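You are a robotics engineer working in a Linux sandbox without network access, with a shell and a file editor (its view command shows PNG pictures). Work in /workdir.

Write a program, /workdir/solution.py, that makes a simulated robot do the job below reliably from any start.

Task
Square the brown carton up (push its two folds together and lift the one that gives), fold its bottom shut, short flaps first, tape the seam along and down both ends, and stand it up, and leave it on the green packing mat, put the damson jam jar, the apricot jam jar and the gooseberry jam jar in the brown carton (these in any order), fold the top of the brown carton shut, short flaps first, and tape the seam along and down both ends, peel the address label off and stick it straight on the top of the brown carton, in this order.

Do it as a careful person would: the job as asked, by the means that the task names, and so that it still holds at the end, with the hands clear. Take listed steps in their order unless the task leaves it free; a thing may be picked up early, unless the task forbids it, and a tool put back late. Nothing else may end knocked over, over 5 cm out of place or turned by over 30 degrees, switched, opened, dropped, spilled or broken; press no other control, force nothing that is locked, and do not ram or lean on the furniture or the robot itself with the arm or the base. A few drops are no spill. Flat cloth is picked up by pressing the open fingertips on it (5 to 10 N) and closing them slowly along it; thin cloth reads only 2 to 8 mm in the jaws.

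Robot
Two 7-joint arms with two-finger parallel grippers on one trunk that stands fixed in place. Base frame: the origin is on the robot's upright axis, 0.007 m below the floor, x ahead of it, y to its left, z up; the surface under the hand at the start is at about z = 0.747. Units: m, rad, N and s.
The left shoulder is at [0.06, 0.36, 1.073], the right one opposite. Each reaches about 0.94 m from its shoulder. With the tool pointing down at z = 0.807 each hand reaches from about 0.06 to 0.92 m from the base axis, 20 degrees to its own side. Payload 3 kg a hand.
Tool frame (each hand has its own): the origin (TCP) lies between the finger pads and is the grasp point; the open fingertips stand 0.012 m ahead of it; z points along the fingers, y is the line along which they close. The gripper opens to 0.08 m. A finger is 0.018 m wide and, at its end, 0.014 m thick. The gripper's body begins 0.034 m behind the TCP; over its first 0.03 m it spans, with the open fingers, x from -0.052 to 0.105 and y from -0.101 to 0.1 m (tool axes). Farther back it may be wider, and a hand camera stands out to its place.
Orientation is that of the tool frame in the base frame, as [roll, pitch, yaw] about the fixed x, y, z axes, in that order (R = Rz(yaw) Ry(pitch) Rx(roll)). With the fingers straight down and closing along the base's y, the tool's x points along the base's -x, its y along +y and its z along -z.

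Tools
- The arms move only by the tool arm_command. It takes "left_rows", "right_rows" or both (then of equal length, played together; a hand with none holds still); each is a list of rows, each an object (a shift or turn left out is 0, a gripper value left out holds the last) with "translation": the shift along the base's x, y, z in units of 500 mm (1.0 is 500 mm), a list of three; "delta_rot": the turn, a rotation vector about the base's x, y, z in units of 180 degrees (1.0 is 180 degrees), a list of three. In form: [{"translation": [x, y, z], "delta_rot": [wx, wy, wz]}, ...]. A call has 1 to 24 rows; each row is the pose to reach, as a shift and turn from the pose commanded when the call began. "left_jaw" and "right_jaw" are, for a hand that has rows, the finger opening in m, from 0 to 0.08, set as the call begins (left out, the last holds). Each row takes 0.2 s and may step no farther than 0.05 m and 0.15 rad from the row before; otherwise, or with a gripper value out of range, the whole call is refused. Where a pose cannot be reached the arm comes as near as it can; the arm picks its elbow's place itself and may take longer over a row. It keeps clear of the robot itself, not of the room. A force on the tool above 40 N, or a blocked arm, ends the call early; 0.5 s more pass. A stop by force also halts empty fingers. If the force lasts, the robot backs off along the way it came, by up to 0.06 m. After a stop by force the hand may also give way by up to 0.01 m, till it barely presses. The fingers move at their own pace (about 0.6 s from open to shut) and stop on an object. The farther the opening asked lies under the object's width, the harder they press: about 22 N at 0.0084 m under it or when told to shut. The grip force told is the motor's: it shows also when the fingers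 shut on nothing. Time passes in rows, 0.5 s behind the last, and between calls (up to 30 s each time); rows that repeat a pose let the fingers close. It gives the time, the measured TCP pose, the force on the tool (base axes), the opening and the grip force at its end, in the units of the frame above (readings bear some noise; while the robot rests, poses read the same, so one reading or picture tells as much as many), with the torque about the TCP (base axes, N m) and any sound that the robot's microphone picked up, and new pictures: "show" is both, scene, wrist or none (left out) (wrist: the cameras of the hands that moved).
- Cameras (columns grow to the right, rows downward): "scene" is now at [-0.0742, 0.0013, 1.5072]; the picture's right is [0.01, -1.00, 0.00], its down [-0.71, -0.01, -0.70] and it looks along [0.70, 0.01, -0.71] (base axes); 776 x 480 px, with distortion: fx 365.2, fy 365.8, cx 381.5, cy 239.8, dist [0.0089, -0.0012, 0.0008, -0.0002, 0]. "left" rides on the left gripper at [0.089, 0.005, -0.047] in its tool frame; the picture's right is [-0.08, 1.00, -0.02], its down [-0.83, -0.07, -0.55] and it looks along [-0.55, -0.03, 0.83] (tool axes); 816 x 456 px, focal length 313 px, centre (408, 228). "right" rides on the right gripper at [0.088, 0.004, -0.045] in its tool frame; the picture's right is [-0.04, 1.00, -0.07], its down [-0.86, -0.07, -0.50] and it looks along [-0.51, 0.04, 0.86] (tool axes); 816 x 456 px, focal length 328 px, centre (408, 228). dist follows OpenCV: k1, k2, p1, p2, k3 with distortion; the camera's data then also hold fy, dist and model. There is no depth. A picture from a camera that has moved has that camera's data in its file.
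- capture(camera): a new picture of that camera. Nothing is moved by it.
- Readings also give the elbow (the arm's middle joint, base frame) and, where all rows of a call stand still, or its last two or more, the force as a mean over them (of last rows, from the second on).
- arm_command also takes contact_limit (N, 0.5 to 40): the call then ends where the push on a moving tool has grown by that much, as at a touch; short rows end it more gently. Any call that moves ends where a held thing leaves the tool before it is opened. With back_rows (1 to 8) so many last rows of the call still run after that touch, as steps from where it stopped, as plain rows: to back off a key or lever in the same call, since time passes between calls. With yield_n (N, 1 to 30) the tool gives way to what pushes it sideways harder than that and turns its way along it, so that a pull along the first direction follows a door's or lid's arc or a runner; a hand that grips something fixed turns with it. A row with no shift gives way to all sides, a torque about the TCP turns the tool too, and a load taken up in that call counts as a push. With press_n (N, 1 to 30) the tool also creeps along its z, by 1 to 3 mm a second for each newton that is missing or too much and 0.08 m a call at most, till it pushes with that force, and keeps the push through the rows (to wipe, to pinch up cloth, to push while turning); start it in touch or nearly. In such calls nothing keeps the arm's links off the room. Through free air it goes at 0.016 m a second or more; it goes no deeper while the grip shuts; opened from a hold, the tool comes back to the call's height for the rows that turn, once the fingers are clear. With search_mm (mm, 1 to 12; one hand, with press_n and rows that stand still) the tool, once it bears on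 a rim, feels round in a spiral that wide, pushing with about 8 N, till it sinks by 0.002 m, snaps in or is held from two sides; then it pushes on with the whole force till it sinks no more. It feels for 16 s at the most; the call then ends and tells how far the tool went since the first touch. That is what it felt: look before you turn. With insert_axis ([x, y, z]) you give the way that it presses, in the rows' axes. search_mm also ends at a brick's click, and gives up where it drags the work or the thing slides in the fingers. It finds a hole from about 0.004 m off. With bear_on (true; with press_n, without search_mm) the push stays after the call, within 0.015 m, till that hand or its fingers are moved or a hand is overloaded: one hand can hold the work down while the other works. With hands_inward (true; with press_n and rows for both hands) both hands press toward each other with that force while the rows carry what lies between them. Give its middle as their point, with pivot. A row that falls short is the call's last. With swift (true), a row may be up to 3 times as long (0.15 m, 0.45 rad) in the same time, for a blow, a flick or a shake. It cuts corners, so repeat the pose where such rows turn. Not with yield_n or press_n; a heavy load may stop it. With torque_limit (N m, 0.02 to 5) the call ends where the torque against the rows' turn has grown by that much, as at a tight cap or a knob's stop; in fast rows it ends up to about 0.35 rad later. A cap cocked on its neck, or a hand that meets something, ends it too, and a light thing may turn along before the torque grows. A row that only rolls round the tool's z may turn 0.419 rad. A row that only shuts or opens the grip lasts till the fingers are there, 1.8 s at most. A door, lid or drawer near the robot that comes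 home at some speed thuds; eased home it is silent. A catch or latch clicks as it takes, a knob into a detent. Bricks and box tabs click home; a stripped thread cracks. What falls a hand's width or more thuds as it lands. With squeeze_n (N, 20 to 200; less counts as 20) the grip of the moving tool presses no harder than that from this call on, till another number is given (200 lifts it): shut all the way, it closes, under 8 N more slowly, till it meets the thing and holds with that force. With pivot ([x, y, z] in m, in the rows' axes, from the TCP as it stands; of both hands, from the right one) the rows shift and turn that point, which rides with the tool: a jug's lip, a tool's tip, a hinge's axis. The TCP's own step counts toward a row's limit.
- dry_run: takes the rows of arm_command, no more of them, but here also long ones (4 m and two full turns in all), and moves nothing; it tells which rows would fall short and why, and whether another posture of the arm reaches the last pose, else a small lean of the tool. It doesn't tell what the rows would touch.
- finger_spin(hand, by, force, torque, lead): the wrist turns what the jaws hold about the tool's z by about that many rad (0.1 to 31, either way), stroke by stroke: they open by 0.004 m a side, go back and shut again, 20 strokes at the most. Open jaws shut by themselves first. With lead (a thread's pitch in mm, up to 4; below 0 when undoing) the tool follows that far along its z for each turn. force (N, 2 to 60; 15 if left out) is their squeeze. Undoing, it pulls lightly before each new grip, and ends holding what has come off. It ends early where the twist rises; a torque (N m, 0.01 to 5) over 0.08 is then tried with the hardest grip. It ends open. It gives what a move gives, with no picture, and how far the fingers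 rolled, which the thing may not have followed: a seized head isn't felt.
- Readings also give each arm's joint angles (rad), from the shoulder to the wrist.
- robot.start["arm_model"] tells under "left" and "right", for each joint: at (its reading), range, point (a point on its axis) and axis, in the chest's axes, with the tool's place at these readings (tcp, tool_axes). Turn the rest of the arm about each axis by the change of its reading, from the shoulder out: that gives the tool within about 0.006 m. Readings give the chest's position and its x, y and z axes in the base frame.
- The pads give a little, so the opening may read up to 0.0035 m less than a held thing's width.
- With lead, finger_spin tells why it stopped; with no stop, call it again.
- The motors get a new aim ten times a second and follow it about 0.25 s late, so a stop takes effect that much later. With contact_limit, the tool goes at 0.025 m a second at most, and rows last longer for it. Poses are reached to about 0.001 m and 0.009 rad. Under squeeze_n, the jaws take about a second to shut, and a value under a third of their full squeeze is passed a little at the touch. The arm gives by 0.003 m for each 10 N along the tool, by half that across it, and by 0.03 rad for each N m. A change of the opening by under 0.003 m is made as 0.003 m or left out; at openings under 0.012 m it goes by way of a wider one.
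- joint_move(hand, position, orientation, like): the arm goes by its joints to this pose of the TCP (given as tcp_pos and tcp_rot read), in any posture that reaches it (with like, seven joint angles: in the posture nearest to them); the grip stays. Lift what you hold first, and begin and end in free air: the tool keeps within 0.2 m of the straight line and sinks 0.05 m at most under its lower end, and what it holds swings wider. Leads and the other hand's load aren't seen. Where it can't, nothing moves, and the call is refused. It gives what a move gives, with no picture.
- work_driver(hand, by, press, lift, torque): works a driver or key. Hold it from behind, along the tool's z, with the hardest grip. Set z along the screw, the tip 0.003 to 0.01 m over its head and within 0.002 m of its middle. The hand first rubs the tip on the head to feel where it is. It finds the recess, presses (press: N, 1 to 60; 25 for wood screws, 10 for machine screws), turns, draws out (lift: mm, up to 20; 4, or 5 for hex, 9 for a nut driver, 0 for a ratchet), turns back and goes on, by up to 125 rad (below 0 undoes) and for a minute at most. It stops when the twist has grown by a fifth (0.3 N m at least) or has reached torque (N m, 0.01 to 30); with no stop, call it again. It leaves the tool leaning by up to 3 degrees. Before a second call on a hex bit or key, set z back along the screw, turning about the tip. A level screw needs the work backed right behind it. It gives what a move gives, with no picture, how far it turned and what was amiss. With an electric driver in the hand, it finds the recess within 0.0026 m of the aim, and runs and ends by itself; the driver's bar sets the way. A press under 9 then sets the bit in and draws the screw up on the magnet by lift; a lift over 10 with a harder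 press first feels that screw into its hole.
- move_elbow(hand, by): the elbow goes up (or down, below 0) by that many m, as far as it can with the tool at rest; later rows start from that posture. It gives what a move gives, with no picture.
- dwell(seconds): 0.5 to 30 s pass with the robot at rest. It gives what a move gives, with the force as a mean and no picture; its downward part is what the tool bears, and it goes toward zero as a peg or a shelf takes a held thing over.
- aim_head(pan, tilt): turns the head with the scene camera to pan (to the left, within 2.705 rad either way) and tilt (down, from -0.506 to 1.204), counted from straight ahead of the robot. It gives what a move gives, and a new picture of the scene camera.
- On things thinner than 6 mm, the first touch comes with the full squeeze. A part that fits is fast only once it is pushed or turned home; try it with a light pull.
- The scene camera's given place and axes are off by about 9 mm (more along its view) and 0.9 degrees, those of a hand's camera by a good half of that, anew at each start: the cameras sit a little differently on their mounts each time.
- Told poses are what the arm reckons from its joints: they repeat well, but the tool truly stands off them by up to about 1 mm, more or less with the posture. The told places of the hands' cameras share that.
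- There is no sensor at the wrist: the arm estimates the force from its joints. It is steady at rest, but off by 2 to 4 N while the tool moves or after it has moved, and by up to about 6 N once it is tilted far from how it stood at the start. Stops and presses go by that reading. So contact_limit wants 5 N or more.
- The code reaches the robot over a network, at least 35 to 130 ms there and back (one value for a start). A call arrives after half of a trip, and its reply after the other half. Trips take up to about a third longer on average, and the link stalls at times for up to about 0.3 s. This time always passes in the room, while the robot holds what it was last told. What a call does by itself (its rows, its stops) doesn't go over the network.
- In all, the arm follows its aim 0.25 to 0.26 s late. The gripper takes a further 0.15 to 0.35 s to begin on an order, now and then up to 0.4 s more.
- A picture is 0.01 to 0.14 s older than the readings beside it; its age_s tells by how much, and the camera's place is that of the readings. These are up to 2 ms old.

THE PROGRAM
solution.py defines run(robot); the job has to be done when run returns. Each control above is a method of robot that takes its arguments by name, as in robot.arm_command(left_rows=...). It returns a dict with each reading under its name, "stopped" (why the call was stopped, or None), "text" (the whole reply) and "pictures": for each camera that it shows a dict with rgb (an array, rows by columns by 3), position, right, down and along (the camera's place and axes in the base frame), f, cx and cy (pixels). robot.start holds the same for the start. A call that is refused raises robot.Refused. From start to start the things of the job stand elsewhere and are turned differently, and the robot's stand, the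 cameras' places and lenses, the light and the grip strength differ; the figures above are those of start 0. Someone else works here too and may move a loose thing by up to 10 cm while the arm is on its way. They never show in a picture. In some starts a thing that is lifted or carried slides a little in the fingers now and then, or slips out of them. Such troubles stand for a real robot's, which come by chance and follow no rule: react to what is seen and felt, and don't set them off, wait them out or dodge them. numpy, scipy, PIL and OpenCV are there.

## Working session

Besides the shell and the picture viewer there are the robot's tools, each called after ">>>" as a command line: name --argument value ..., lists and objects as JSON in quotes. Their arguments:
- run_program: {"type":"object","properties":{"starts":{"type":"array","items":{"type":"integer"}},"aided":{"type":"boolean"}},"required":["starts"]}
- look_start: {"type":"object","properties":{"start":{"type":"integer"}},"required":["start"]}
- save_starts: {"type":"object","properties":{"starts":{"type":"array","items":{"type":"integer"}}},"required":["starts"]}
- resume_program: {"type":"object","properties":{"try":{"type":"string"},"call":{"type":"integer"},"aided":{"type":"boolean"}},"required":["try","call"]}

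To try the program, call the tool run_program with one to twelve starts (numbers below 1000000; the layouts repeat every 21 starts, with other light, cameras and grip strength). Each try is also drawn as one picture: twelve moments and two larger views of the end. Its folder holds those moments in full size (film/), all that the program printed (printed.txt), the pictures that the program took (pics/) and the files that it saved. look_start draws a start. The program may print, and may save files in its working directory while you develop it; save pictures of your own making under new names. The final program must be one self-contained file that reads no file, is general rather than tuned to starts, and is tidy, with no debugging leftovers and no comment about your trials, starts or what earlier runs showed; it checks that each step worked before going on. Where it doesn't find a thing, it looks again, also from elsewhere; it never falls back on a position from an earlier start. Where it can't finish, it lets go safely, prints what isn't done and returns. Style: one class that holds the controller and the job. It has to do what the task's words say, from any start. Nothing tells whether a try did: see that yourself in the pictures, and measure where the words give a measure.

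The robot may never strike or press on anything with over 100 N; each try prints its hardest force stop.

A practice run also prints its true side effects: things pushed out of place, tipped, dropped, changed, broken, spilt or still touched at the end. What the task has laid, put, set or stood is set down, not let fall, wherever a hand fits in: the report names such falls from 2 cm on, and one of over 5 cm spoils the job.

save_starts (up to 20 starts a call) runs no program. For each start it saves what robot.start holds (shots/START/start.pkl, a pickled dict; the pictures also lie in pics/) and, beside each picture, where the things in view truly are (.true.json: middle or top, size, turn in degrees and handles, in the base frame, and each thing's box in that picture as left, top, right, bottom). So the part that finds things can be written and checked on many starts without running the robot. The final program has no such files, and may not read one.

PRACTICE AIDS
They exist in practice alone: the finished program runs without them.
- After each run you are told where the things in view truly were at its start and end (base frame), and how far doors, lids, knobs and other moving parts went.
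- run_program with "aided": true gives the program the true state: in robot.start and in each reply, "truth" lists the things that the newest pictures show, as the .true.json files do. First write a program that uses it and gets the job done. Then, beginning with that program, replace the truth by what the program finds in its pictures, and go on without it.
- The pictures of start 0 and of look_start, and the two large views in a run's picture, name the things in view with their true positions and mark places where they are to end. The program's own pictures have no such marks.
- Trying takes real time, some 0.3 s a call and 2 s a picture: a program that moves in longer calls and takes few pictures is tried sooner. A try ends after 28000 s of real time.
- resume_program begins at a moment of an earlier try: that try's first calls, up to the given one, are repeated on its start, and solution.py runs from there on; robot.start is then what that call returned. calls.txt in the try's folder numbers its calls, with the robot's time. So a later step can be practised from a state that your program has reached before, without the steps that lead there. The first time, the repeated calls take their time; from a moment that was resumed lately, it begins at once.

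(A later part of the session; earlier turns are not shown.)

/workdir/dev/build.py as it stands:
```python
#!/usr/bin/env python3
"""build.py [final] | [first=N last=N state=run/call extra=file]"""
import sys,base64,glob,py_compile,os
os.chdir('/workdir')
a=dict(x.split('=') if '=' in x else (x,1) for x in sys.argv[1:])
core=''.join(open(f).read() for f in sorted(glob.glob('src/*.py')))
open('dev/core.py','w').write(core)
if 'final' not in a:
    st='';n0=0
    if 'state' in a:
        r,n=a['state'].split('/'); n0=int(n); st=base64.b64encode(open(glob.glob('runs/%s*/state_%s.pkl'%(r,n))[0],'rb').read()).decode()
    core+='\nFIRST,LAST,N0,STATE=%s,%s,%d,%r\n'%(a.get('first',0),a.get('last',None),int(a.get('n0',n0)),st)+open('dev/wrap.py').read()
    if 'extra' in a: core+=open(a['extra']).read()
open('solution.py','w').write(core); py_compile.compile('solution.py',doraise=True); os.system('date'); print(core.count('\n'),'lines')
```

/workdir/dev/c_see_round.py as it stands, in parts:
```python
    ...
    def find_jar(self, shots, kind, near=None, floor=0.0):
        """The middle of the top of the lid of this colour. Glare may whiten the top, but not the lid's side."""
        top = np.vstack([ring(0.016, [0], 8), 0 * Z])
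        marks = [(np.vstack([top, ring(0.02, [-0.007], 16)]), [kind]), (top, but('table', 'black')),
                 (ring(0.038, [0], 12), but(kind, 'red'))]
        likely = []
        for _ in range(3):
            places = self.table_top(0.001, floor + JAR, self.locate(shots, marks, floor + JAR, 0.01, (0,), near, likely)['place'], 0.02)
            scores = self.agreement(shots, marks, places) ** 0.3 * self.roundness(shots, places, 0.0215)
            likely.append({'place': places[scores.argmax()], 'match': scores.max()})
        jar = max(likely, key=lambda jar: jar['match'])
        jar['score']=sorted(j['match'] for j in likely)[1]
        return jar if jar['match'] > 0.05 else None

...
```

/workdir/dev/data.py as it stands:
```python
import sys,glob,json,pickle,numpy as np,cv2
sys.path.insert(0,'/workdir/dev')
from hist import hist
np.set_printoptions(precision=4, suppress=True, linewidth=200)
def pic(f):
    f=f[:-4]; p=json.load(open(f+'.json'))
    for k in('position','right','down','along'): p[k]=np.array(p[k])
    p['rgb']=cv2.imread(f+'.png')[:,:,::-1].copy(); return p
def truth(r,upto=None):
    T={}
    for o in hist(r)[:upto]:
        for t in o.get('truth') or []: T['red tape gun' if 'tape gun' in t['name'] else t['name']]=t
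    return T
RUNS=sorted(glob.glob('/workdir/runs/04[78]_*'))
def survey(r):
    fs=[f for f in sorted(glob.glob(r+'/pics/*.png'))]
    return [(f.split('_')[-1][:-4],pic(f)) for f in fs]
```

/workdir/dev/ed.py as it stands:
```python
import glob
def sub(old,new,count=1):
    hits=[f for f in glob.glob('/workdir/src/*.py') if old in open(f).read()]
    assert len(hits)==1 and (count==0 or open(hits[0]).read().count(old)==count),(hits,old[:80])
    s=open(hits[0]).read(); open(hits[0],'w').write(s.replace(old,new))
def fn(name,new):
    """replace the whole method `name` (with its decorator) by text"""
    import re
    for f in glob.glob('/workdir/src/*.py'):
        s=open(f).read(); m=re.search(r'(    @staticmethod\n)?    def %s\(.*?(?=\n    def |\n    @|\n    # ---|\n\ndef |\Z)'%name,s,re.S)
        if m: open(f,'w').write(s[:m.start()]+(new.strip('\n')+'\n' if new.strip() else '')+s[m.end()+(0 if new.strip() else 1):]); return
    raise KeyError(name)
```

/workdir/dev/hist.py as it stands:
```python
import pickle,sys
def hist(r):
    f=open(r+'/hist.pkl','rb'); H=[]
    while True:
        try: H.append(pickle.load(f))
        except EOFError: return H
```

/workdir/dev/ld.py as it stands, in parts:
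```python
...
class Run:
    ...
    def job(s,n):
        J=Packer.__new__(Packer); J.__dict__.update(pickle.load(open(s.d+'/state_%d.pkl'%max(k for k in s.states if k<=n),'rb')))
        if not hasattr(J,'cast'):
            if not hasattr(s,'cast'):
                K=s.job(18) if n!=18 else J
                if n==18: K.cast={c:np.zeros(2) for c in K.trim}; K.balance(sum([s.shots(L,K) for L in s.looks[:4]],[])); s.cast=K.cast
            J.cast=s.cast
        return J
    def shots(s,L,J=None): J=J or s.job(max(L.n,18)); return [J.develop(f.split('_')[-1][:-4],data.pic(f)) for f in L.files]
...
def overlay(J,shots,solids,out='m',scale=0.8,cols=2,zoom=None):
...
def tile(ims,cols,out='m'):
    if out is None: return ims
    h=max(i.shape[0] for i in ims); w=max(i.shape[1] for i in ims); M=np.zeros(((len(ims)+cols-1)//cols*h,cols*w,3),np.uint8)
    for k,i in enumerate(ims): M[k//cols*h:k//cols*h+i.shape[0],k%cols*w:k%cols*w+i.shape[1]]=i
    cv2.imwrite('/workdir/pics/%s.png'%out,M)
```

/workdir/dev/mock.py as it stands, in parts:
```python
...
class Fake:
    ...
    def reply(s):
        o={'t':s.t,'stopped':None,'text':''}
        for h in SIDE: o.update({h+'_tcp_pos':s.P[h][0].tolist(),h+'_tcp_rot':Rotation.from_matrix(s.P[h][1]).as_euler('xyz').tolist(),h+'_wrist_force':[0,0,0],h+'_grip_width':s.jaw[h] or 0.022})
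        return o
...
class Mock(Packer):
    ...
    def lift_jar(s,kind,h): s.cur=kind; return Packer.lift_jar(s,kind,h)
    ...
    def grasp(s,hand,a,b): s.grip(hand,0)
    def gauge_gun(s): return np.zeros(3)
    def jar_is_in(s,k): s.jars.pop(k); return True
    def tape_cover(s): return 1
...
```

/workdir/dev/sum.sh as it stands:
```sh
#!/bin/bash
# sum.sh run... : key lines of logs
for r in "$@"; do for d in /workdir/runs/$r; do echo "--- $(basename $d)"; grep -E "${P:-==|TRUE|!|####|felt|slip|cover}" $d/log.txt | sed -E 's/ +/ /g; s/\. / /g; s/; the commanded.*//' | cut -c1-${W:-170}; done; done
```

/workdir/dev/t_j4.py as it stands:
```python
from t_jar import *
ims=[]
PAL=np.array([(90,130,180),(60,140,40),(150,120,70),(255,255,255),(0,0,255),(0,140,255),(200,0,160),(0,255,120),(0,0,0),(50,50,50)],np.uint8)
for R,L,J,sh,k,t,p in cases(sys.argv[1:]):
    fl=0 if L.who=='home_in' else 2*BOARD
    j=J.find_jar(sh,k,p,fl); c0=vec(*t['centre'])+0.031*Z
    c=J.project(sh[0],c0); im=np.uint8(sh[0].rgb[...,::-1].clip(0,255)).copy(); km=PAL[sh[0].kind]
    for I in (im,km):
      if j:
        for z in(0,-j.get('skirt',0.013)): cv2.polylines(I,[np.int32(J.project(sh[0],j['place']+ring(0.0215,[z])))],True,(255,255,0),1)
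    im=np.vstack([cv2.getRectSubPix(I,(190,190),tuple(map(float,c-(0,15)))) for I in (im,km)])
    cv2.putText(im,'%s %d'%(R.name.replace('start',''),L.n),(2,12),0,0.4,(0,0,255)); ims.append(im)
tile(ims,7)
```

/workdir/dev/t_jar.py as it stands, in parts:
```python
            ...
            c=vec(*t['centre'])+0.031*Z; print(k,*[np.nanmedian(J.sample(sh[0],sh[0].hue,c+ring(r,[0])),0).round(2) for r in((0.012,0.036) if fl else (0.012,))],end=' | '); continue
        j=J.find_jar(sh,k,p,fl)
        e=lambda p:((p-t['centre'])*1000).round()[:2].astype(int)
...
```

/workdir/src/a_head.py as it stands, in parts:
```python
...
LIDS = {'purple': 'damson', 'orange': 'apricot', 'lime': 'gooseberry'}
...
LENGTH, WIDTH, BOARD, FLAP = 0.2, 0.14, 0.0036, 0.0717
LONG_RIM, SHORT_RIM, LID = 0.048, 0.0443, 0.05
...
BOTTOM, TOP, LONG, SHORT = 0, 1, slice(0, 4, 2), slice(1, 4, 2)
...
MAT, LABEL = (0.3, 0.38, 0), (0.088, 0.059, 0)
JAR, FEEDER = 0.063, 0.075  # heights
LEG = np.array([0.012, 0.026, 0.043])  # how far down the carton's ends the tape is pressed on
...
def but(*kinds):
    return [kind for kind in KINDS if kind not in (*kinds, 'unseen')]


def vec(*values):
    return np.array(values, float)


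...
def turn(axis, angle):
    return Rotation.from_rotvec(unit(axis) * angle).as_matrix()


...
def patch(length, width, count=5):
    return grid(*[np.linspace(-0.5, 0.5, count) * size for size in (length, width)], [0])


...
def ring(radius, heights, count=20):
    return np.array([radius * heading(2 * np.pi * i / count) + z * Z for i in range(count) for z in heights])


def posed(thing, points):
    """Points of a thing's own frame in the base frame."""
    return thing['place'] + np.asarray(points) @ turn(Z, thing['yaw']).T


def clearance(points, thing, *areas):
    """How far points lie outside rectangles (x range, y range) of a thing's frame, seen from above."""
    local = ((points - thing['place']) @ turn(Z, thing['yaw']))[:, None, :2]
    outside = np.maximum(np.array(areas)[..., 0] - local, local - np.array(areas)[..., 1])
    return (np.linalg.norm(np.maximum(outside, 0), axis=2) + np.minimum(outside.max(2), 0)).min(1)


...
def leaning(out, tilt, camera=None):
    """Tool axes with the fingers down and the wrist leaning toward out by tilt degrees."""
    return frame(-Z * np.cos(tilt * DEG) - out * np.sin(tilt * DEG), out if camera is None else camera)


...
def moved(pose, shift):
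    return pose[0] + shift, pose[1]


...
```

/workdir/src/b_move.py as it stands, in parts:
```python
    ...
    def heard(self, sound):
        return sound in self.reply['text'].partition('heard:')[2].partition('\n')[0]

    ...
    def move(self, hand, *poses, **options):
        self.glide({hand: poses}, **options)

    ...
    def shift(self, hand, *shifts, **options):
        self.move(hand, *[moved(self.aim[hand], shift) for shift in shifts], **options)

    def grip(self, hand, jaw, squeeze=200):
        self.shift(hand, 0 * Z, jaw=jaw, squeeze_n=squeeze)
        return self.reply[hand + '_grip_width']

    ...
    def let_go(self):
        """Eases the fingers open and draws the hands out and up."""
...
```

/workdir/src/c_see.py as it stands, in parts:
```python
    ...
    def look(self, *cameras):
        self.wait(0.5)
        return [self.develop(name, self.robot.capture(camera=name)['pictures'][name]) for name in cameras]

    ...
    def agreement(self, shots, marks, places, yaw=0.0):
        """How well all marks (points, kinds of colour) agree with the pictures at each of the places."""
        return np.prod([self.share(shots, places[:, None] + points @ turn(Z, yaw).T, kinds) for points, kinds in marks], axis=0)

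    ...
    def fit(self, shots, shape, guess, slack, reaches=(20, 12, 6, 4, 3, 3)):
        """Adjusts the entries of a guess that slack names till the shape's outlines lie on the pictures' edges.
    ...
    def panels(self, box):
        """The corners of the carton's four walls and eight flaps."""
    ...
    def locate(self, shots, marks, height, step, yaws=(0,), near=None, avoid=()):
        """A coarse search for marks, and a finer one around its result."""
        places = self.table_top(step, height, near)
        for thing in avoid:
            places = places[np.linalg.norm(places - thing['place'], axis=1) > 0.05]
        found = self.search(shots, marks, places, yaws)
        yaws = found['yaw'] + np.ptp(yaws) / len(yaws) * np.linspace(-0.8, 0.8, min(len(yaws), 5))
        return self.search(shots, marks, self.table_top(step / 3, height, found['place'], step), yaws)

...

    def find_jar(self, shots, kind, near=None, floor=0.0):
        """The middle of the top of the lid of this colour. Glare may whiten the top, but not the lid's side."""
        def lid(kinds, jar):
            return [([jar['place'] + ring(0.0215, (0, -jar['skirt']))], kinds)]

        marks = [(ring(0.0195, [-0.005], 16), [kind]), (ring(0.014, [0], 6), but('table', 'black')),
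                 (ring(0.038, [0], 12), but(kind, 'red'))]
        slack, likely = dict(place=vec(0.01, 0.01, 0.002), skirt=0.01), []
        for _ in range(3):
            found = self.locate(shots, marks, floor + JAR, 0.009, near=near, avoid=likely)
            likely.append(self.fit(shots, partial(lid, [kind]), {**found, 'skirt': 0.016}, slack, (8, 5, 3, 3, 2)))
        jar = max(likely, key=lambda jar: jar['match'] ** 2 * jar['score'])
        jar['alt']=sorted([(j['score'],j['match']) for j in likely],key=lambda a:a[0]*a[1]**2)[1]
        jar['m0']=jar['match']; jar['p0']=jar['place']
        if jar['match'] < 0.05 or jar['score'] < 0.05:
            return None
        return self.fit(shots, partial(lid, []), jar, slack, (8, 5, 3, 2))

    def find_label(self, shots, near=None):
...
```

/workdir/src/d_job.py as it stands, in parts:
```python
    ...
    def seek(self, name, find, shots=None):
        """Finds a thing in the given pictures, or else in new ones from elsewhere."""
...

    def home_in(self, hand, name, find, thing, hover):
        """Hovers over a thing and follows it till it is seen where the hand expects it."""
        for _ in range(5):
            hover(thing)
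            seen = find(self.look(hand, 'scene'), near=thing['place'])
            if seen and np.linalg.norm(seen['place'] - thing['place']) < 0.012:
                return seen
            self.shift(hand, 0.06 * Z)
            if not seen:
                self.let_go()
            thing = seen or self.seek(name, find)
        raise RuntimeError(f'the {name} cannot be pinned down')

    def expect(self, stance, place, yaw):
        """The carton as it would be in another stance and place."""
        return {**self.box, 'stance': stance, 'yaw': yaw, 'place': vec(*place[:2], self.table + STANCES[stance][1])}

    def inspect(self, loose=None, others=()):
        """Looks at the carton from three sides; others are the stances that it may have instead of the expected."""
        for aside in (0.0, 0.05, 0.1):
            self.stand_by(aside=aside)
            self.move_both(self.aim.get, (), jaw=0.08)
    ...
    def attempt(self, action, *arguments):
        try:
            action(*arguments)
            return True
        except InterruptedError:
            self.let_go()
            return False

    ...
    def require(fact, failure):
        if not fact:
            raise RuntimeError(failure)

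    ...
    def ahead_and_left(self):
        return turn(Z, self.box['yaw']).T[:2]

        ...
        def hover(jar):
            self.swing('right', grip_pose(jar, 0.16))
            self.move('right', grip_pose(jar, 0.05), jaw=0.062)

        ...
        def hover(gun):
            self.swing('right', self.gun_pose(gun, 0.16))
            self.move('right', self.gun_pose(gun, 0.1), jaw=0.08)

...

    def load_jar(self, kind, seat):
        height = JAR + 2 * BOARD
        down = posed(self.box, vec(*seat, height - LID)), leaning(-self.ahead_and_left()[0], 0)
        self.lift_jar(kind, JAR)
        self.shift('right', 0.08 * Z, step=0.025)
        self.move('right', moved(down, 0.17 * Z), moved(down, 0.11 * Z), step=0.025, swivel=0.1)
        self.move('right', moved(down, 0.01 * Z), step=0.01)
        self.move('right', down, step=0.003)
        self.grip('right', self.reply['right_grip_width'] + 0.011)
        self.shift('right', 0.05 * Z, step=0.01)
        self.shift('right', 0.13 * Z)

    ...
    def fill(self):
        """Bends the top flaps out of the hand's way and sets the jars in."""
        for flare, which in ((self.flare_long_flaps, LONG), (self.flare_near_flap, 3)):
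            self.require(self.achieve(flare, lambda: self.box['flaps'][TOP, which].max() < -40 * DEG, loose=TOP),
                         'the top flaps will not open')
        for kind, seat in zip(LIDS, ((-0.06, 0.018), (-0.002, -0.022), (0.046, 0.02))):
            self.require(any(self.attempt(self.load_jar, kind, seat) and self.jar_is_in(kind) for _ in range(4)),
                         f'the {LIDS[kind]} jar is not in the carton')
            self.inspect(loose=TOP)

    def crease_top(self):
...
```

```bash
cd /workdir/dev && export OMP_NUM_THREADS=1; cat > _e.py <<'EOF'
from ed import *
sub("""        for thing in avoid:
""","""        if self.mat:
            places = places[clearance(places, self.mat, TABLE) < 0]
        for thing in avoid:
""")
sub("""JAR, FEEDER = 0.063""","""TABLE = (-0.22, 0.4), (-0.68, 0.68)  # how far it reaches from the mat's middle
JAR, FEEDER = 0.063""")
fn('find_jar','''
    def find_jar(self, shots, kind, near=None, floor=0.0):
        """The middle of the top of the lid of this colour. Glare may whiten the top, but not the lid's side."""
        def lid(kinds, jar):
            return [([jar['place'] + ring(0.0215, (0, -jar['skirt']))], kinds)]

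        marks = [(ring(0.0195, [-0.005], 16), [kind]), (ring(0.014, [0], 6), but('table', 'black')),
                 (ring(0.038, [0], 12), but(kind, 'red'))]
        slack, likely = dict(place=vec(0.01, 0.01, 0.002), skirt=0.01), []
        for _ in range(3):
            found = self.locate(shots, marks, floor + JAR, 0.009, near=near, avoid=likely)
            rough = self.fit(shots, partial(lid, [kind]), {**found, 'skirt': 0.016}, slack, (8, 5, 3, 2))
            jar = self.fit(shots, partial(lid, []), rough, slack, (8, 5, 3, 2))
            likely.append({**jar, 'score': self.agreement(shots, marks, jar['place'][None])[0] * rough['match'] * jar['match'] ** 2})
        jar = max(likely, key=lambda jar: jar['score'])
        jar['alt']=sorted([(j['score'],j['match']) for j in likely if np.linalg.norm(j['place']-jar['place'])>0.02]+[(0,0)])[-1]
        return jar if jar['score'] > 0.01 else None
''')
EOF
python3 _e.py; python3 t_jar.py '049*' '05[012]*' | sed -E 's/\[[^]]*\]>//g; s/ 0.00>/ /g'; echo; python3 t_sur.py | sed -E 's/ +/ /g; s/\| gun.*//' | cut -c10- | head -27
```

```text
049_start0: o [1 1] 0.37 0.83 (0.00 0.15) | 
049_start20: p [-2  0] 0.62 0.92 (0.00 0.21) | o [-1  0] 0.28 0.76 (0.00 0.28) | l [-3  0] 0.36 0.89 (0.00 0.33) | 
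049_start8: o [-3  0] 0.42 0.82 (0.03 0.43) | l [-3  0] 0.39 0.83 (0.00 0.33) | p [2 0] 0.45 0.85 (0.00 0.25) | 
050_start0: o [1 0] 0.35 0.83 (0.00 0.20) | p [1 1] 0.35 0.79 (0.00 0.17) | l [1 0] 0.40 0.86 (0.00 0.26) | 
050_start14: p [1 1] 0.34 0.79 (0.00 0.33) | l [1 1] 0.12 0.69 (0.00 0.14) | 
050_start20: p [-3  0] 0.56 0.88 (0.00 0.28) | o [-1  0] 0.29 0.77 (0.00 0.31) | l [-2  0] 0.33 0.88 (0.00 0.40) | 
050_start8: o [-3  0] 0.41 0.80 (0.02 0.34) | l [-3  0] 0.39 0.83 (0.00 0.23) | p [2 0] 0.45 0.82 (0.00 0.25) | 
051_start0: p [ 2 -2] 0.40 0.83 (0.00 0.28) | pIN [ 0 -1] 0.13 0.50 (0.00 0.45) | o [1 0] 0.13 0.81 (0.00 0.27) | 
052_start0: o [1 0] 0.36 0.83 (0.00 0.19) | p [2 1] 0.32 0.78 (0.00 0.14) | l [1 0] 0.35 0.85 (0.00 0.18) | 
052_start14: o [4 1] 0.24 0.89 (0.00 0.43) | p [1 1] 0.39 0.83 (0.00 0.32) | l [1 0] 0.11 0.60 (0.00 0.11) | p None | 
052_start20: p [-2  0] 0.64 0.92 (0.00 0.20) | o [-1  0] 0.29 0.76 (0.00 0.32) | l [-2 -1] 0.36 0.88 (0.00 0.24) | 
052_start5: o [-2  0] 0.49 0.87 (0.00 0.45) | p [-2 -1] 0.51 0.86 (0.00 0.23) | l [1 0] 0.34 0.84 (0.00 0.23) | p [-1  0] 0.11 0.82 (0.00 0.21) | pIN [-1  0] 0.64 0.97 (0.00 0.29) | o [-1  1] 0.05 0.85 (0.00 0.25) | oIN [-3  1] 0.54 0.94 (0.33 0.77) | o [-1  0] 0.45 0.86 (0.25 0.74) | 
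42 | p [0 0] 0.50 0.85 (0.00 0.35) | o [-1 1] 0.23 0.76 (0.01 0.58) | l [-1 0] 0.37 0.94 (0.00 0.37) 
43 | p [ 0 -1] 0.51 0.90 (0.00 0.37) | o [ 0 -1] 0.55 0.89 (0.03 0.49) | l [ 0 -1] 0.18 0.79 (0.00 0.38) 
44 | p [0 0] 0.51 0.87 (0.00 0.56) | o [0 0] 0.43 0.95 (0.01 0.53) | l [-2 0] 0.31 0.91 (0.00 0.43) 
45 | p [-1 0] 0.44 0.85 (0.00 0.35) | o [ 0 -1] 0.37 0.86 (0.01 0.39) | l [ 1 -1] 0.42 0.94 (0.00 0.42) 
46 | p [1 0] 0.35 0.83 (0.00 0.37) | o [0 1] 0.25 0.89 (0.02 0.44) | l [0 0] 0.37 0.94 (0.00 0.34) 
47 | p [-1 0] 0.30 0.81 (0.00 0.29) | o [-1 -1] 0.37 0.84 (0.01 0.34) | l [0 0] 0.37 0.87 (0.00 0.39) 
48 | p [ 1 -1] 0.45 0.88 (0.00 0.38) | o [0 0] 0.45 0.93 (0.03 0.51) | l [ 1 -1] 0.20 0.86 (0.00 0.45) 
49 | p [-1 0] 0.43 0.83 (0.00 0.38) | o [0 0] 0.36 0.86 (0.01 0.44) | l [0 1] 0.17 0.82 (0.00 0.44) 
50 | p [-3 1] 0.27 0.76 (0.00 0.46) | o [-2 0] 0.35 0.83 (0.00 0.39) | l [-1 -1] 0.32 0.89 (0.00 0.25) 
51 | p [0 0] 0.53 0.85 (0.00 0.42) | o [-1 -1] 0.47 0.89 (0.02 0.45) | l [ 0 -1] 0.40 0.89 (0.00 0.49) 
52 | p [-1 0] 0.57 0.92 (0.00 0.63) | o [ 0 -1] 0.42 0.88 (0.01 0.39) | l [ 0 -1] 0.20 0.90 (0.00 0.43) 
53 | p [0 1] 0.34 0.81 (0.00 0.31) | o [0 0] 0.43 0.92 (0.01 0.49) | l [-1 1] 0.35 0.94 (0.00 0.41) 
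54 | p [ 0 -1] 0.42 0.82 (0.00 0.36) | o [-1 0] 0.27 0.85 (0.02 0.56) | l [-2 0] 0.19 0.78 (0.01 0.50) 
55 | p [ 0 -1] 0.28 0.72 (0.00 0.43) | o [ 0 -1] 0.46 0.89 (0.03 0.49) | l [-1 -1] 0.34 0.87 (0.00 0.39) 
56 | p [0 0] 0.51 0.87 (0.00 0.46) | o [1 1] 0.25 0.85 (0.03 0.46) | l [0 0] 0.20 0.81 (0.00 0.42) 
57 | p [0 0] 0.46 0.84 (0.00 0.41) | o [0 0] 0.36 0.94 (0.01 0.69) | l [-1 -1] 0.33 0.88 (0.00 0.30) 
58 | p [0 0] 0.52 0.87 (0.00 0.32) | o [ 0 -1] 0.35 0.95 (0.02 0.48) | l [0 1] 0.19 0.85 (0.00 0.48) 
59 | p [0 1] 0.43 0.81 (0.00 0.32) | o [1 1] 0.36 0.90 (0.03 0.54) | l [1 0] 0.14 0.72 (0.00 0.37) 
60 | p [ 1 -1] 0.35 0.78 (0.00 0.32) | o [1 0] 0.43 0.88 (0.02 0.47) | l [1 1] 0.21 0.79 (0.00 0.42) 
61 | p [-1 0] 0.36 0.82 (0.00 0.36) | o [-1 0] 0.39 0.93 (0.01 0.37) | l [-1 0] 0.20 0.78 (0.00 0.41) 
62 | p [ 0 -1] 0.37 0.87 (0.00 0.39) | o [1 0] 0.37 0.91 (0.01 0.43) | l [1 0] 0.34 0.89 (0.00 0.35) 
0 | p [0 0] 0.32 0.83 (0.00 0.40) | o [-1 1] 0.32 0.88 (0.01 0.49) | l [-1 -1] 0.37 0.92 (0.00 0.38) 
20 | p [-1 -1] 0.41 0.84 (0.00 0.36) | o [1 0] 0.55 0.92 (0.01 0.38) | l [0 0] 0.34 0.85 (0.00 0.00) 
8 | p [-2 0] 0.37 0.93 (0.01 0.45) | o [-1 -1] 0.41 0.89 (0.03 0.50) | l [0 0] 0.28 0.91 (0.00 0.50) 
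0 | p [0 0] 0.34 0.83 (0.00 0.38) | o [-1 1] 0.31 0.86 (0.01 0.37) | l [-1 -1] 0.37 0.91 (0.00 0.41) 
14 | p [1 0] 0.44 0.84 (0.00 0.44) | o [2 1] 0.13 0.79 (0.01 0.46) | l [1 0] 0.23 0.87 (0.00 0.40) 
20 | p [-1 -1] 0.42 0.85 (0.00 0.42) | o [1 0] 0.58 0.93 (0.01 0.39) | l [0 0] 0.34 0.86 (0.00 0.40) 
```

```bash
cd /workdir/dev && export OMP_NUM_THREADS=1; python3 t_j4.py '052*14'; python3 - <<'EOF'
from t_jar import *
R=Run('052_start14'); L=R.look(411); J=R.job(411); sh=R.shots(L,J); print(J.cast, L.n, L.who)
PAL=np.array([(90,130,180),(60,140,40),(150,120,70),(255,255,255),(0,0,255),(0,140,255),(200,0,160),(0,255,120),(0,0,0),(50,50,50)],np.uint8)
t=[t for a,t in L.T.items() if 'damson' in a][0]; c=vec(*t['centre'])+0.031*Z
print(c,J.mat,(c-J.mat['place'])@turn(Z,J.mat['yaw']))
a=cv2.imread('../pics/m.png')[:,:816]
tile([np.uint8(sh[0].rgb[...,::-1]),PAL[sh[0].kind],a,PAL[sh[1].kind]],2)
EOF
```

```text
{'scene': array([-0.175, -0.009]), 'left': array([-0.026, -0.049]), 'right': array([-0.052, -0.117])} 411 home_in
[ 0.656 -0.599  0.81 ] {'place': array([0.743, 0.029, 0.748]), 'yaw': np.float64(0.1021134568869266), 'score': np.float64(0.5520865836873227), 'match': np.float64(0.5691109669046074)} [-0.151 -0.616  0.062]
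```

View /workdir/pics/m.png

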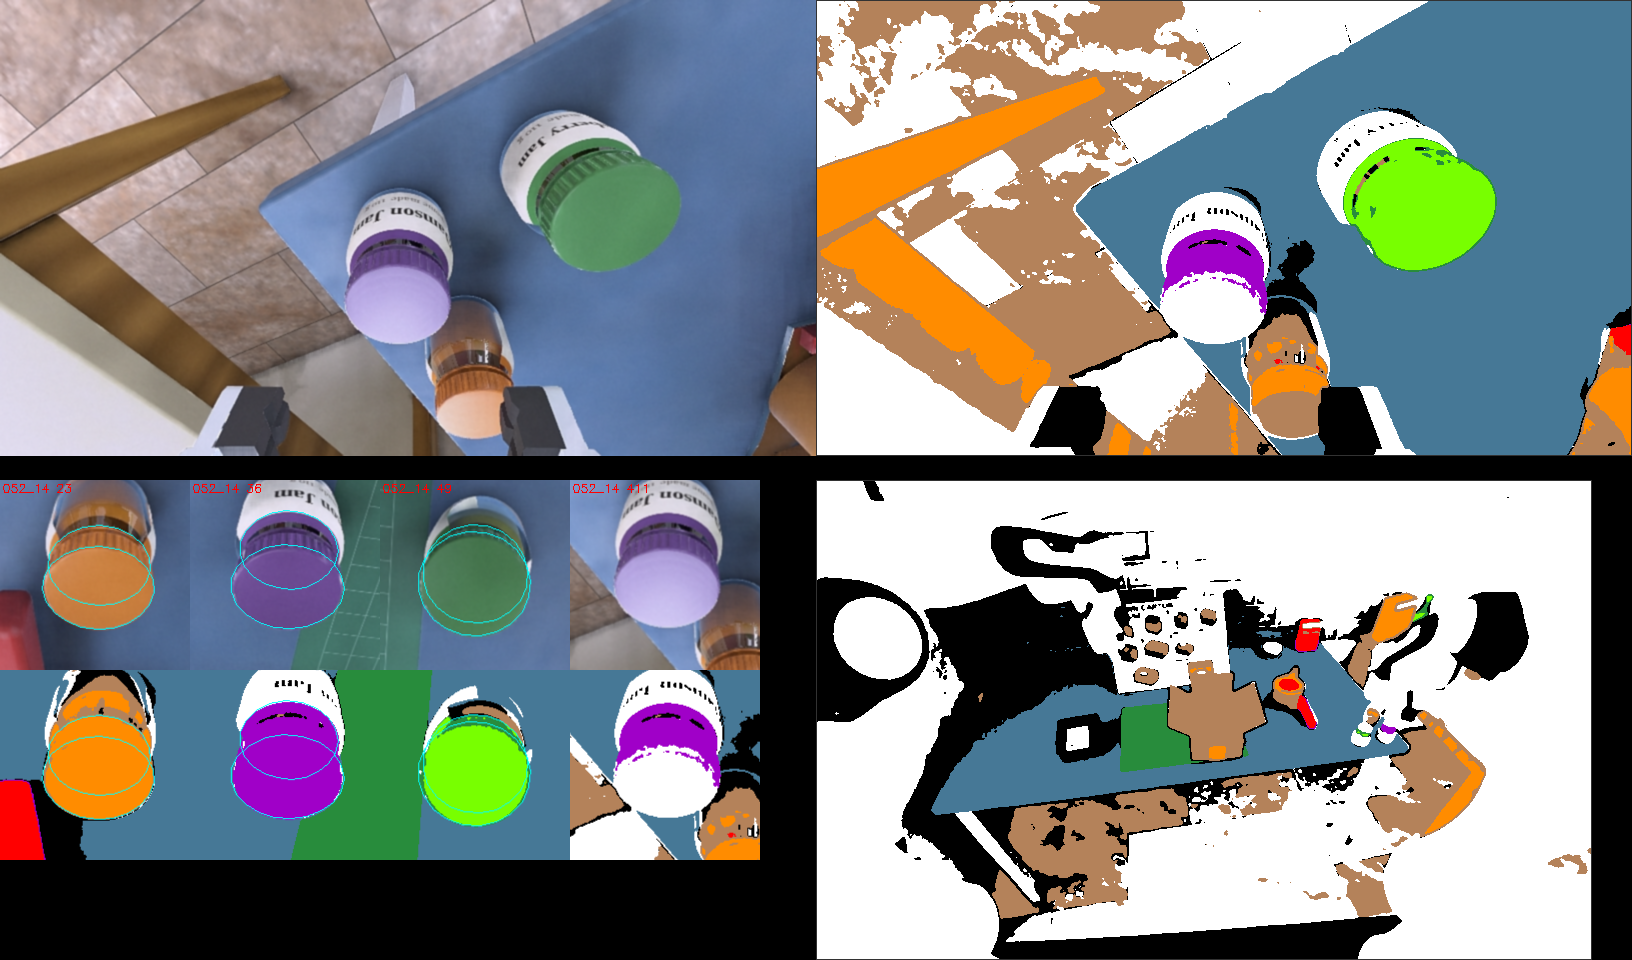

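```bash
cd /workdir/dev && export OMP_NUM_THREADS=1; cat > _e.py <<'EOF'
from ed import *
fn('find_jar','''
    def find_jar(self, shots, kind, near=None, floor=0.0):
        """The middle of the top of the lid of this colour. Glare may whiten the top, but not the lid's side."""
        def lid(kinds, jar):
            return [([jar['place'] + ring(0.0215, (0, -jar['skirt']))], kinds)]

        def refine(place):
            slack = dict(place=vec(0.01, 0.01, 0.002), skirt=0.01)
            guess = {'place': vec(*place[:2], self.table + floor + JAR), 'skirt': 0.016}
            rough = self.fit(shots, partial(lid, [kind]), guess, slack, (8, 5, 3, 2))
            jar = self.fit(shots, partial(lid, []), rough, slack, (8, 5, 3, 2))
            return {**jar, 'score': self.agreement(shots, marks, jar['place'][None])[0] * rough['match'] * jar['match'] ** 2}

        marks = [(ring(0.0195, [-0.005, -0.013], 12), [kind]), (ring(0.014, [0], 6), but('table', 'black')),
                 (ring(0.038, [0], 12), but(kind, 'red'))]
        likely = [] if near is None else [refine(near)]
        while len(likely) < 3:
            good = [jar for jar in likely if near is None or jar is not likely[0]]
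            likely.append(refine(self.locate(shots, marks, floor + JAR, 0.009, near=near, avoid=good)['place']))
        jar = max(likely, key=lambda jar: jar['score'])
        jar['alt']=sorted([(j['score'],j['match']) for j in likely if np.linalg.norm(j['place']-jar['place'])>0.02]+[(0,0)])[-1]
        return jar if jar['score'] > 0.005 else None
''')
sub("""        likely = [] if near is None else [refine(near)]
        while len(likely) < 3:
            good = [jar for jar in likely if near is None or jar is not likely[0]]
            likely.append(refine(self.locate(shots, marks, floor + JAR, 0.009, near=near, avoid=good)['place']))
        jar = max(likely, key=lambda jar: jar['score'])
""","""        likely = []
        for _ in range(3):
            likely.append(refine(self.locate(shots, marks, floor + JAR, 0.009, near=near, avoid=likely)['place']))
        jar = max(likely if near is None else [*likely, refine(near)], key=lambda jar: jar['score'])
""")
EOF
python3 _e.py; python3 t_jar.py '049*8' '05[12]*' | sed -E 's/\[[^]]*\]>//g; s/ 0.00>/ /g'; echo; python3 t_sur.py | sed -E 's/ +/ /g; s/\| gun.*//; s/ 0\.[0-9]+ \((0\.[0-9]+) 0\.[0-9]+\)/ (\1)/g' | cut -c10- | head -27 | paste - -
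```

```text
049_start8: o [-3  0] 0.40 0.80 (0.01 0.37) | l [-3  0] 0.37 0.82 (0.00 0.33) | p [2 0] 0.46 0.85 (0.00 0.25) | 
051_start0: p [ 2 -2] 0.40 0.83 (0.00 0.27) | pIN [ 0 -1] 0.12 0.50 (0.00 0.32) | o [1 0] 0.13 0.85 (0.00 0.14) | 
052_start0: o [2 0] 0.52 0.88 (0.00 0.31) | p [2 1] 0.60 0.91 (0.00 0.30) | l [1 0] 0.39 0.86 (0.00 0.25) | 
052_start14: o [4 1] 0.26 0.90 (0.00 0.21) | p [1 1] 0.40 0.84 (0.00 0.39) | l [0 0] 0.12 0.62 (0.00 0.61) | p [1 1] 0.10 0.79 (0.00 0.32) | 
052_start20: p [-2  0] 0.65 0.92 (0.00 0.27) | o [-1  0] 0.29 0.77 (0.00 0.30) | l [-2  0] 0.42 0.94 (0.00 0.40) | 
052_start5: o [-2  0] 0.54 0.87 (0.00 0.45) | p [-2 -1] 0.48 0.86 (0.00 0.22) | l [1 0] 0.37 0.84 (0.00 0.22) | p [-1  0] 0.13 0.83 (0.00 0.21) | pIN [-1  0] 0.58 0.97 (0.00 0.31) | o [-1  1] 0.07 0.86 (0.00 0.30) | oIN [-3  1] 0.58 0.97 (0.25 0.77) | o [0 0] 0.40 0.85 (0.10 0.66) | 
42 | p [0 0] 0.49 (0.00) | o [-1 1] 0.24 (0.01) | l [-1 0] 0.35 (0.00) 	43 | p [ 0 -1] 0.46 (0.00) | o [ 0 -1] 0.52 (0.02) | l [ 0 -1] 0.18 (0.00) 
44 | p [0 0] 0.51 (0.00) | o [0 0] 0.45 (0.00) | l [-2 0] 0.32 (0.00) 	45 | p [-1 0] 0.43 (0.00) | o [ 0 -1] 0.37 (0.01) | l [ 1 -1] 0.42 (0.00) 
46 | p [1 0] 0.35 (0.00) | o [0 1] 0.26 (0.02) | l [0 0] 0.39 (0.00) 	47 | p [-1 0] 0.30 (0.00) | o [-1 -1] 0.38 (0.01) | l [0 0] 0.38 (0.00) 
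48 | p [ 1 -1] 0.44 (0.00) | o [0 0] 0.45 (0.01) | l [ 1 -1] 0.20 (0.00) 	49 | p [-1 0] 0.43 (0.00) | o [0 0] 0.37 (0.01) | l [0 1] 0.18 (0.00) 
50 | p [-3 1] 0.27 (0.00) | o [-2 0] 0.35 (0.00) | l [-1 -1] 0.32 (0.00) 	51 | p [0 0] 0.53 (0.00) | o [-1 -1] 0.46 (0.02) | l [ 0 -1] 0.42 (0.00) 
52 | p [-1 0] 0.54 (0.00) | o [ 0 -1] 0.39 (0.01) | l [ 0 -1] 0.17 (0.00) 	53 | p [0 1] 0.31 (0.00) | o [0 0] 0.45 (0.01) | l [-1 1] 0.33 (0.00) 
54 | p [ 0 -1] 0.41 (0.00) | o [-1 0] 0.26 (0.01) | l [-2 0] 0.19 (0.01) 	55 | p [ 0 -1] 0.28 (0.00) | o [ 0 -1] 0.47 (0.02) | l [-1 -1] 0.36 (0.00) 
56 | p [0 0] 0.51 (0.00) | o [1 1] 0.24 (0.02) | l [0 0] 0.19 (0.00) 	57 | p [0 0] 0.45 (0.00) | o [0 0] 0.37 (0.01) | l [-1 -1] 0.35 (0.00) 
58 | p [0 0] 0.52 (0.00) | o [ 0 -1] 0.34 (0.02) | l [0 1] 0.17 (0.00) 	59 | p [0 1] 0.41 (0.00) | o [1 1] 0.34 (0.02) | l [1 0] 0.14 (0.00) 
60 | p [ 1 -1] 0.35 (0.00) | o [1 0] 0.45 (0.02) | l [1 1] 0.22 (0.00) 	61 | p [-1 0] 0.35 (0.00) | o [-1 0] 0.39 (0.01) | l [-1 0] 0.20 (0.00) 
62 | p [ 0 -1] 0.37 (0.00) | o [1 0] 0.38 (0.01) | l [1 0] 0.35 (0.00) 	0 | p [0 0] 0.33 (0.00) | o [-1 1] 0.31 (0.00) | l [-1 -1] 0.37 (0.00) 
20 | p [-1 -1] 0.40 (0.00) | o [1 0] 0.52 (0.01) | l [0 0] 0.33 (0.00) 	8 | p [-2 0] 0.39 (0.00) | o [-1 -1] 0.41 (0.02) | l [0 0] 0.29 (0.00) 
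0 | p [0 0] 0.33 (0.00) | o [-1 1] 0.31 (0.00) | l [-1 -1] 0.36 (0.00) 	14 | p [1 0] 0.44 (0.00) | o [2 1] 0.12 (0.01) | l [1 0] 0.21 (0.00) 
20 | p [-1 -1] 0.42 (0.00) | o [1 0] 0.56 (0.01) | l [0 0] 0.33 (0.00) 	
```

```bash
cd /workdir/dev && export OMP_NUM_THREADS=1; cat > _e.py <<'EOF'
from ed import *
sub("""        jar['alt']=sorted([(j['score'],j['match']) for j in likely if np.linalg.norm(j['place']-jar['place'])>0.02]+[(0,0)])[-1]
        return jar if jar['score'] > 0.005 else None""","""        return jar if jar['score'] > 0.035 else None""")
sub("def find_jar(self, shots, kind, near=None, floor=0.0):","def find_jar(self, shots, kind, near=None):")
sub("self.table + floor + JAR)","self.table + JAR)")
sub("marks, floor + JAR, 0.009","marks, JAR, 0.009")
fn('home_in','''
    def home_in(self, hand, name, find, thing, hover):
        """Hovers over a thing and follows it till it is seen where the hand expects it."""
        def is_expected(found):
            return found and np.linalg.norm(found['place'] - thing['place']) < 0.012

        for _ in range(5):
            hover(thing)
            seen = find(self.look(hand, 'scene'), near=thing['place'])
            if is_expected(seen):
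                return seen
            self.shift(hand, 0.06 * Z)
            if not seen:
                self.let_go()
                seen = self.seek(name, find)
                if is_expected(seen):
                    hover(seen)
                    return seen
            thing = seen
        raise RuntimeError(f'the {name} cannot be pinned down')
''')
fn('load_jar','''
    def seat_pose(self, seat):
        return posed(self.box, vec(*seat, JAR + 2 * BOARD - LID)), leaning(-self.ahead_and_left()[0], 0)

    def load_jar(self, kind, seat):
        down = self.seat_pose(seat)
        self.lift_jar(kind, JAR)
        self.shift('right', 0.08 * Z, step=0.025)
        self.move('right', moved(down, 0.17 * Z), moved(down, 0.11 * Z), step=0.025, swivel=0.1)
        self.move('right', moved(down, 0.01 * Z), step=0.01)
        self.move('right', down, step=0.003)
        self.grip('right', self.reply['right_grip_width'] + 0.011)
        self.shift('right', 0.05 * Z, step=0.01)
''')
fn('jar_is_in','''
    def jar_is_in(self, kind, seat):
        self.move('right', moved(self.seat_pose(seat), 0.18 * Z))
        inside = posed(self.box, patch(LENGTH - 0.04, WIDTH - 0.04, 21) + 0.01 * Z)
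        return self.agreement(self.look('right'), [(ring(0.01, [0]), [kind])], inside).max() > 0.8
''')
sub("""            self.require(any(self.attempt(self.load_jar, kind, seat) and self.jar_is_in(kind) for _ in range(4)),
                         f'the {LIDS[kind]} jar is not in the carton')
            self.inspect(loose=TOP)
""","""            for _ in range(4):
                self.attempt(self.load_jar, kind, seat)
                is_in = self.jar_is_in(kind, seat)
                self.inspect(loose=TOP)
                if is_in:
                    break
            else:
                raise RuntimeError(f'the {LIDS[kind]} jar is not in the carton')
""")
s=open('mock.py').read().replace("def jar_is_in(s,k): s.jars.pop(k); return True","def jar_is_in(s,k,seat): s.move('right', moved(s.seat_pose(seat), 0.18 * Z)); s.jars.pop(k); return True").replace("    def gauge_gun(s)","    def heard(s,x): return s.robot.n%4==0 or sys._getframe(1).f_lineno>sys._getframe(1).f_code.co_firstlineno+7\n    def gauge_gun(s)")
open('mock.py','w').write(s)
EOF
python3 _e.py; python3 mock.py 0 5 7 13 -q; ./build.py first=5 state=052_start5/283
```

```text
lay_tape:1128 r jump min -0.098 [0]
return_gun:1072 r jump min -1.594 [5]
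crease_top:1239 l arms min 0.000 [5, 7, 13]
crease_top:1237 r arms min 0.002 [5, 7, 13]
lay_label:1279 l jump min -0.032 [5]
lay_tape:1118 r REACH min -0.020 [7, 13]
lay_tape:1119 r REACH min -0.010 [7, 13]
return_gun:1073 r jump min -2.401 [7, 13]
crease_top:1244 l arms min 0.002 [7, 13]
crease_top:1244 r arms min 0.002 [7, 13]
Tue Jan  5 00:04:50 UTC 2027
1443 lines
```

>>> resume_program --try "052_start5" --call 283 --aided true

```text
start 5: the program ran to its end; ended at 770 s after 177 calls; force stops 0; side effects: none; picture: runs/057_start5/film.png
truly, at the start (base frame, m): brown carton middle [0.703, 0.12, 0.738], turned -73.0 degrees; green packing mat top [0.723, 0.076, 0.736], turned -90.0 degrees; damson jam jar middle [0.545, -0.048, 0.769], turned 165.0 degrees; brown carton inside top [0.663, 0.108, 0.81], turned -73.0 degrees; apricot jam jar middle [0.559, -0.144, 0.769], turned -129.0 degrees; gooseberry jam jar middle [0.832, -0.142, 0.769], turned 106.0 degrees; address label middle [0.706, 0.353, 0.811], turned -94.0 degrees; red tape gun middle [0.74, -0.27, 0.765], turned 26.0 degrees; brown carton back bottom flap middle [0.663, -0.038, 0.747], turned to 0.0 degrees (shut 90.0, open 0.0); brown carton back wall middle [0.744, -0.014, 0.747], turned to 178.0 degrees (shut 90.0, open 0.0); brown carton back top flap middle [0.824, 0.01, 0.747], turned to 0.0 degrees (shut 90.0, open 0.0); label feeder middle [0.746, 0.351, 0.774], turned -94.0 degrees; brown carton front bottom flap middle [0.623, 0.096, 0.738], turned to 0.0 degrees (shut 90.0, open 0.0); brown carton left bottom flap middle [0.618, 0.126, 0.744], turned to 0.0 degrees (shut 90.0, open 0.0); brown carton left wall middle [0.694, 0.149, 0.744], turned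 to 2.0 degrees (shut 90.0, open 0.0); brown carton front top flap middle [0.783, 0.144, 0.738], turned to 0.0 degrees (shut 90.0, open 0.0)
truly, at the end (base frame, m): brown carton middle [0.666, 0.039, 0.786], turned 2.0 degrees; green packing mat top [0.723, 0.076, 0.736], turned -90.0 degrees; apricot jam jar middle [0.665, -0.056, 0.772], turned -111.0 degrees; gooseberry jam jar middle [0.711, -0.011, 0.776], turned 118.0 degrees; address label middle [0.706, 0.353, 0.811], turned -94.0 degrees; brown carton front top flap middle [0.667, 0.013, 0.859], turned to 46.0 degrees (shut 90.0, open 0.0); brown carton back top flap middle [0.665, -0.079, 0.859], turned to 46.7 degrees (shut 90.0, open 0.0); red tape gun middle [0.739, -0.27, 0.765], turned 25.0 degrees; brown carton back wall middle [0.666, -0.105, 0.786], turned to 88.6 degrees (shut 90.0, open 0.0); brown carton left top flap middle [0.6, -0.036, 0.832], turned to 87.7 degrees (shut 90.0, open 0.0); label feeder middle [0.746, 0.351, 0.774], turned -94.0 degrees; brown carton right top flap middle [0.732, -0.03, 0.832], turned to 87.7 degrees (shut 90.0, open 0.0); brown carton left wall middle [0.564, -0.036, 0.786], turned to 91.4 degrees (shut 90.0, open 0.0); brown carton right wall middle [0.768, -0.031, 0.786], turned to 91.4 degrees (shut 90.0, open 0.0); brown carton right bottom flap middle [0.732, -0.03, 0.742], turned to 89.7 degrees (shut 90.0, open 0.0)
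truly, parts that move: brown carton back bottom flap turns from 90 (shut) to 0 (open) degrees: 0 at the start, -0.1 to 90.5 on the way, 90.1 at the end; brown carton back wall turns from 90 (shut) to 0 (open) degrees: 178 at the start, 45 to 178 on the way, 88.6 at the end; brown carton back top flap turns from 90 (shut) to 0 (open) degrees: 0 at the start, -103.3 to 90.3 on the way, 46.7 at the end; brown carton front bottom flap turns from 90 (shut) to 0 (open) degrees: 0 at the start, 0 to 90.5 on the way, 90.1 at the end; brown carton left bottom flap turns from 90 (shut) to 0 (open) degrees: 0 at the start, 0 to 154.1 on the way, 89.8 at the end; brown carton left wall turns from 90 (shut) to 0 (open) degrees: 2 at the start, 2 to 135 on the way, 91.4 at the end; brown carton front top flap turns from 90 (shut) to 0 (open) degrees: 0 at the start, -105.3 to 90.3 on the way, 46 at the end; brown carton left top flap turns from 90 (shut) to 0 (open) degrees: 0 at the start, -106.1 to 90.1 on the way, 87.7 at the end
Not done (the top flaps will not fold): fold its top shut, tape its top, stick the label on
```

```bash
cd /workdir/dev; ./sum.sh '057*'; grep -E "crease_top|hold_far" ../runs/057_start5/log.txt | sed -E 's/ +/ /g' | sed -n 3,22p | cut -c1-150; python3 - <<'EOF'
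from ld import *
R=Run('057_start5')
Ls=[L for L in R.looks if L.who=='inspect']
L=Ls[-3]; J=R.job(L.n); sh=R.shots(L,J); print(L.n)
overlay(J,sh,J.panels(J.box),scale=1.0,cols=3,zoom=(J.box['place']+0.03*Z,420,380))
EOF
```

```text
--- 057_start5
283 #### STEP 5 put the jars in
299 == inspect upright [ 0.667 -0.024 0.786] yaw 1.2 ang 91.6 [ 90 90 90 90 -60 1 -61 -0.] match 0.80
 TRUE err [-0.6 -0.3 0.1] rpy [ 0 -0 -178.9] ang 91.4 [ 90 nan nan 90 -61 0 -60 0.]
318 == inspect upright [ 0.667 -0.027 0.786] yaw 2.7 ang 91.6 [ 89 90 89 90 -60 0 -61 -61.] match 0.82
 TRUE err [-0.6 -0.4 0.1] rpy [ -0 0 -177.4] ang 91.4 [ nan nan 90 nan -61 -61 -60 -0.]
344 == inspect upright [ 0.667 -0.026 0.786] yaw 2.7 ang 91.8 [ 89 90 89 90 -60 1 -61 -61.] match 0.80
 TRUE err [-0.6 -0.2 0.2] rpy [ -0 0 -177.4] ang 91.4 [ 90 nan nan nan -61 -61 -60 -0.]
369 == inspect upright [ 0.668 -0.03 0.786] yaw 2.1 ang 91.6 [ 89 90 89 90 -61 0 -61 -61.] match 0.81
 TRUE err [-0.3 0.1 0.2] rpy [ 0 0 -177.9] ang 91.4 [ nan nan 90 nan -61 -61 -60 -0.]
394 == inspect upright [ 0.668 -0.029 0.786] yaw 2.3 ang 91.5 [ 88 90 89 90 -61 0 -61 -61.] match 0.81
 TRUE err [-0 -0 0.1] rpy [ 0 0 -177.7] ang 91.4 [ 90 nan nan nan -61 -61 -60 -0.]
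394 #### STEP 6 fold its top shut
422 == inspect upright [ 0.665 -0.032 0.786] yaw 2.1 ang 91.6 [ 88 90 88 90 47 -79 46 13.] match 0.68
 TRUE err [-0.1 -0 0.1] rpy [ -0 -0 -177.9] ang 91.4 [nan nan 90 90 46 88 47 88.]
428 !! SNAG the fingers missed
439 == inspect upright [ 0.666 -0.033 0.786] yaw 1.7 ang 91.7 [ 88 90 88 90 47 -78 46 14.] match 0.67
 TRUE err [-0.4 0.1 0.1] rpy [ -0 0 -178.4] ang 91.4 [nan nan nan 90 46 88 47 88.]
445 !! SNAG the fingers missed
456 == inspect upright [ 0.666 -0.033 0.786] yaw 1.6 ang 91.5 [ 88 90 88 90 47 -78 46 13.] match 0.68
 TRUE err [-0.2 -0.1 0.1] rpy [ -0 0 -178.4] ang 91.4 [nan nan nan 90 46 88 47 88.]
#### FAILED Traceback (most recent call last):
460 #### END t770 cpu 18
395 t664 hold_far_flap<crease_top:1175 R[ 0.756 -0.056 0.933] F[0 0 0] w0.0600 
399 t667 hold_far_flap<crease_top:1177 R[ 0.771 -0.055 0.889] F[ 0 0 -1] w0.0600 
401 t672 crease_top<act:1230 L[0.427 0.002 0.861] F[-2 0 0] w0.0795 
402 t677 crease_top<act:1231 L[0.548 0.007 0.854] F[2 0 5] w0.0801 
403 t678 crease_top<act:1231 L[0.548 0.007 0.849] F[2 0 6] w0.0801 
404 t680 grip<crease_top:198 R[ 0.771 -0.054 0.889] F[ 1 1 -1] w0.0795 
405 t684 crease_top<act:1234 R[ 0.672 -0.069 0.847] F[4 0 4] w0.0798 
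406 t685 crease_top<act:1237 L[0.545 0.007 0.906] F[-2 -1 -1] w0.0795 
407 t687 crease_top<act:1238 L[0.662 0.137 0.861] F[-1 -1 0] w0.0795 
408 t692 crease_top<act:1239 L[0.667 0.011 0.86 ] F[-3 0 8] w0.0795 
409 t694 crease_top<act:1239 L[0.666 0.008 0.85 ] F[-5 -1 16] w0.0795 
410 t695 crease_top<act:1237 R[ 0.671 -0.069 0.904] F[ 1 1 -1] w0.0795 
411 t697 crease_top<act:1238 R[ 0.675 -0.195 0.861] F[1 0 0] w0.0795 
412 t702 crease_top<act:1239 R[ 0.67 -0.07 0.86] F[ 0 -2 7] w0.0792 
413 t703 crease_top<act:1239 R[ 0.67 -0.068 0.85 ] F[-3 -3 16] w0.0792 
414 t714 wait<crease_top:206 L[0.667 0.008 0.85 ] F[-4 0 16] w0.0795 R[ 0.67 -0.068 0.85 ] F[-2 -2 16] w0.0792 
415 t718 crease_top<act:1244 L[0.665 0.057 1.013] F[-1 0 -1] w0.0795 R[ 0.672 -0.115 1.013] F[ 0 1 -2] w0.0795 
423 t727 hold_far_flap<crease_top:1175 R[ 0.753 -0.059 0.933] F[1 0 0] w0.0606 
427 t730 hold_far_flap<crease_top:1177 R[ 0.768 -0.059 0.888] F[1 1 0] w0.0603 
440 t748 hold_far_flap<crease_top:1175 R[ 0.753 -0.06 0.933] F[1 1 0] w0.0600 
422
```

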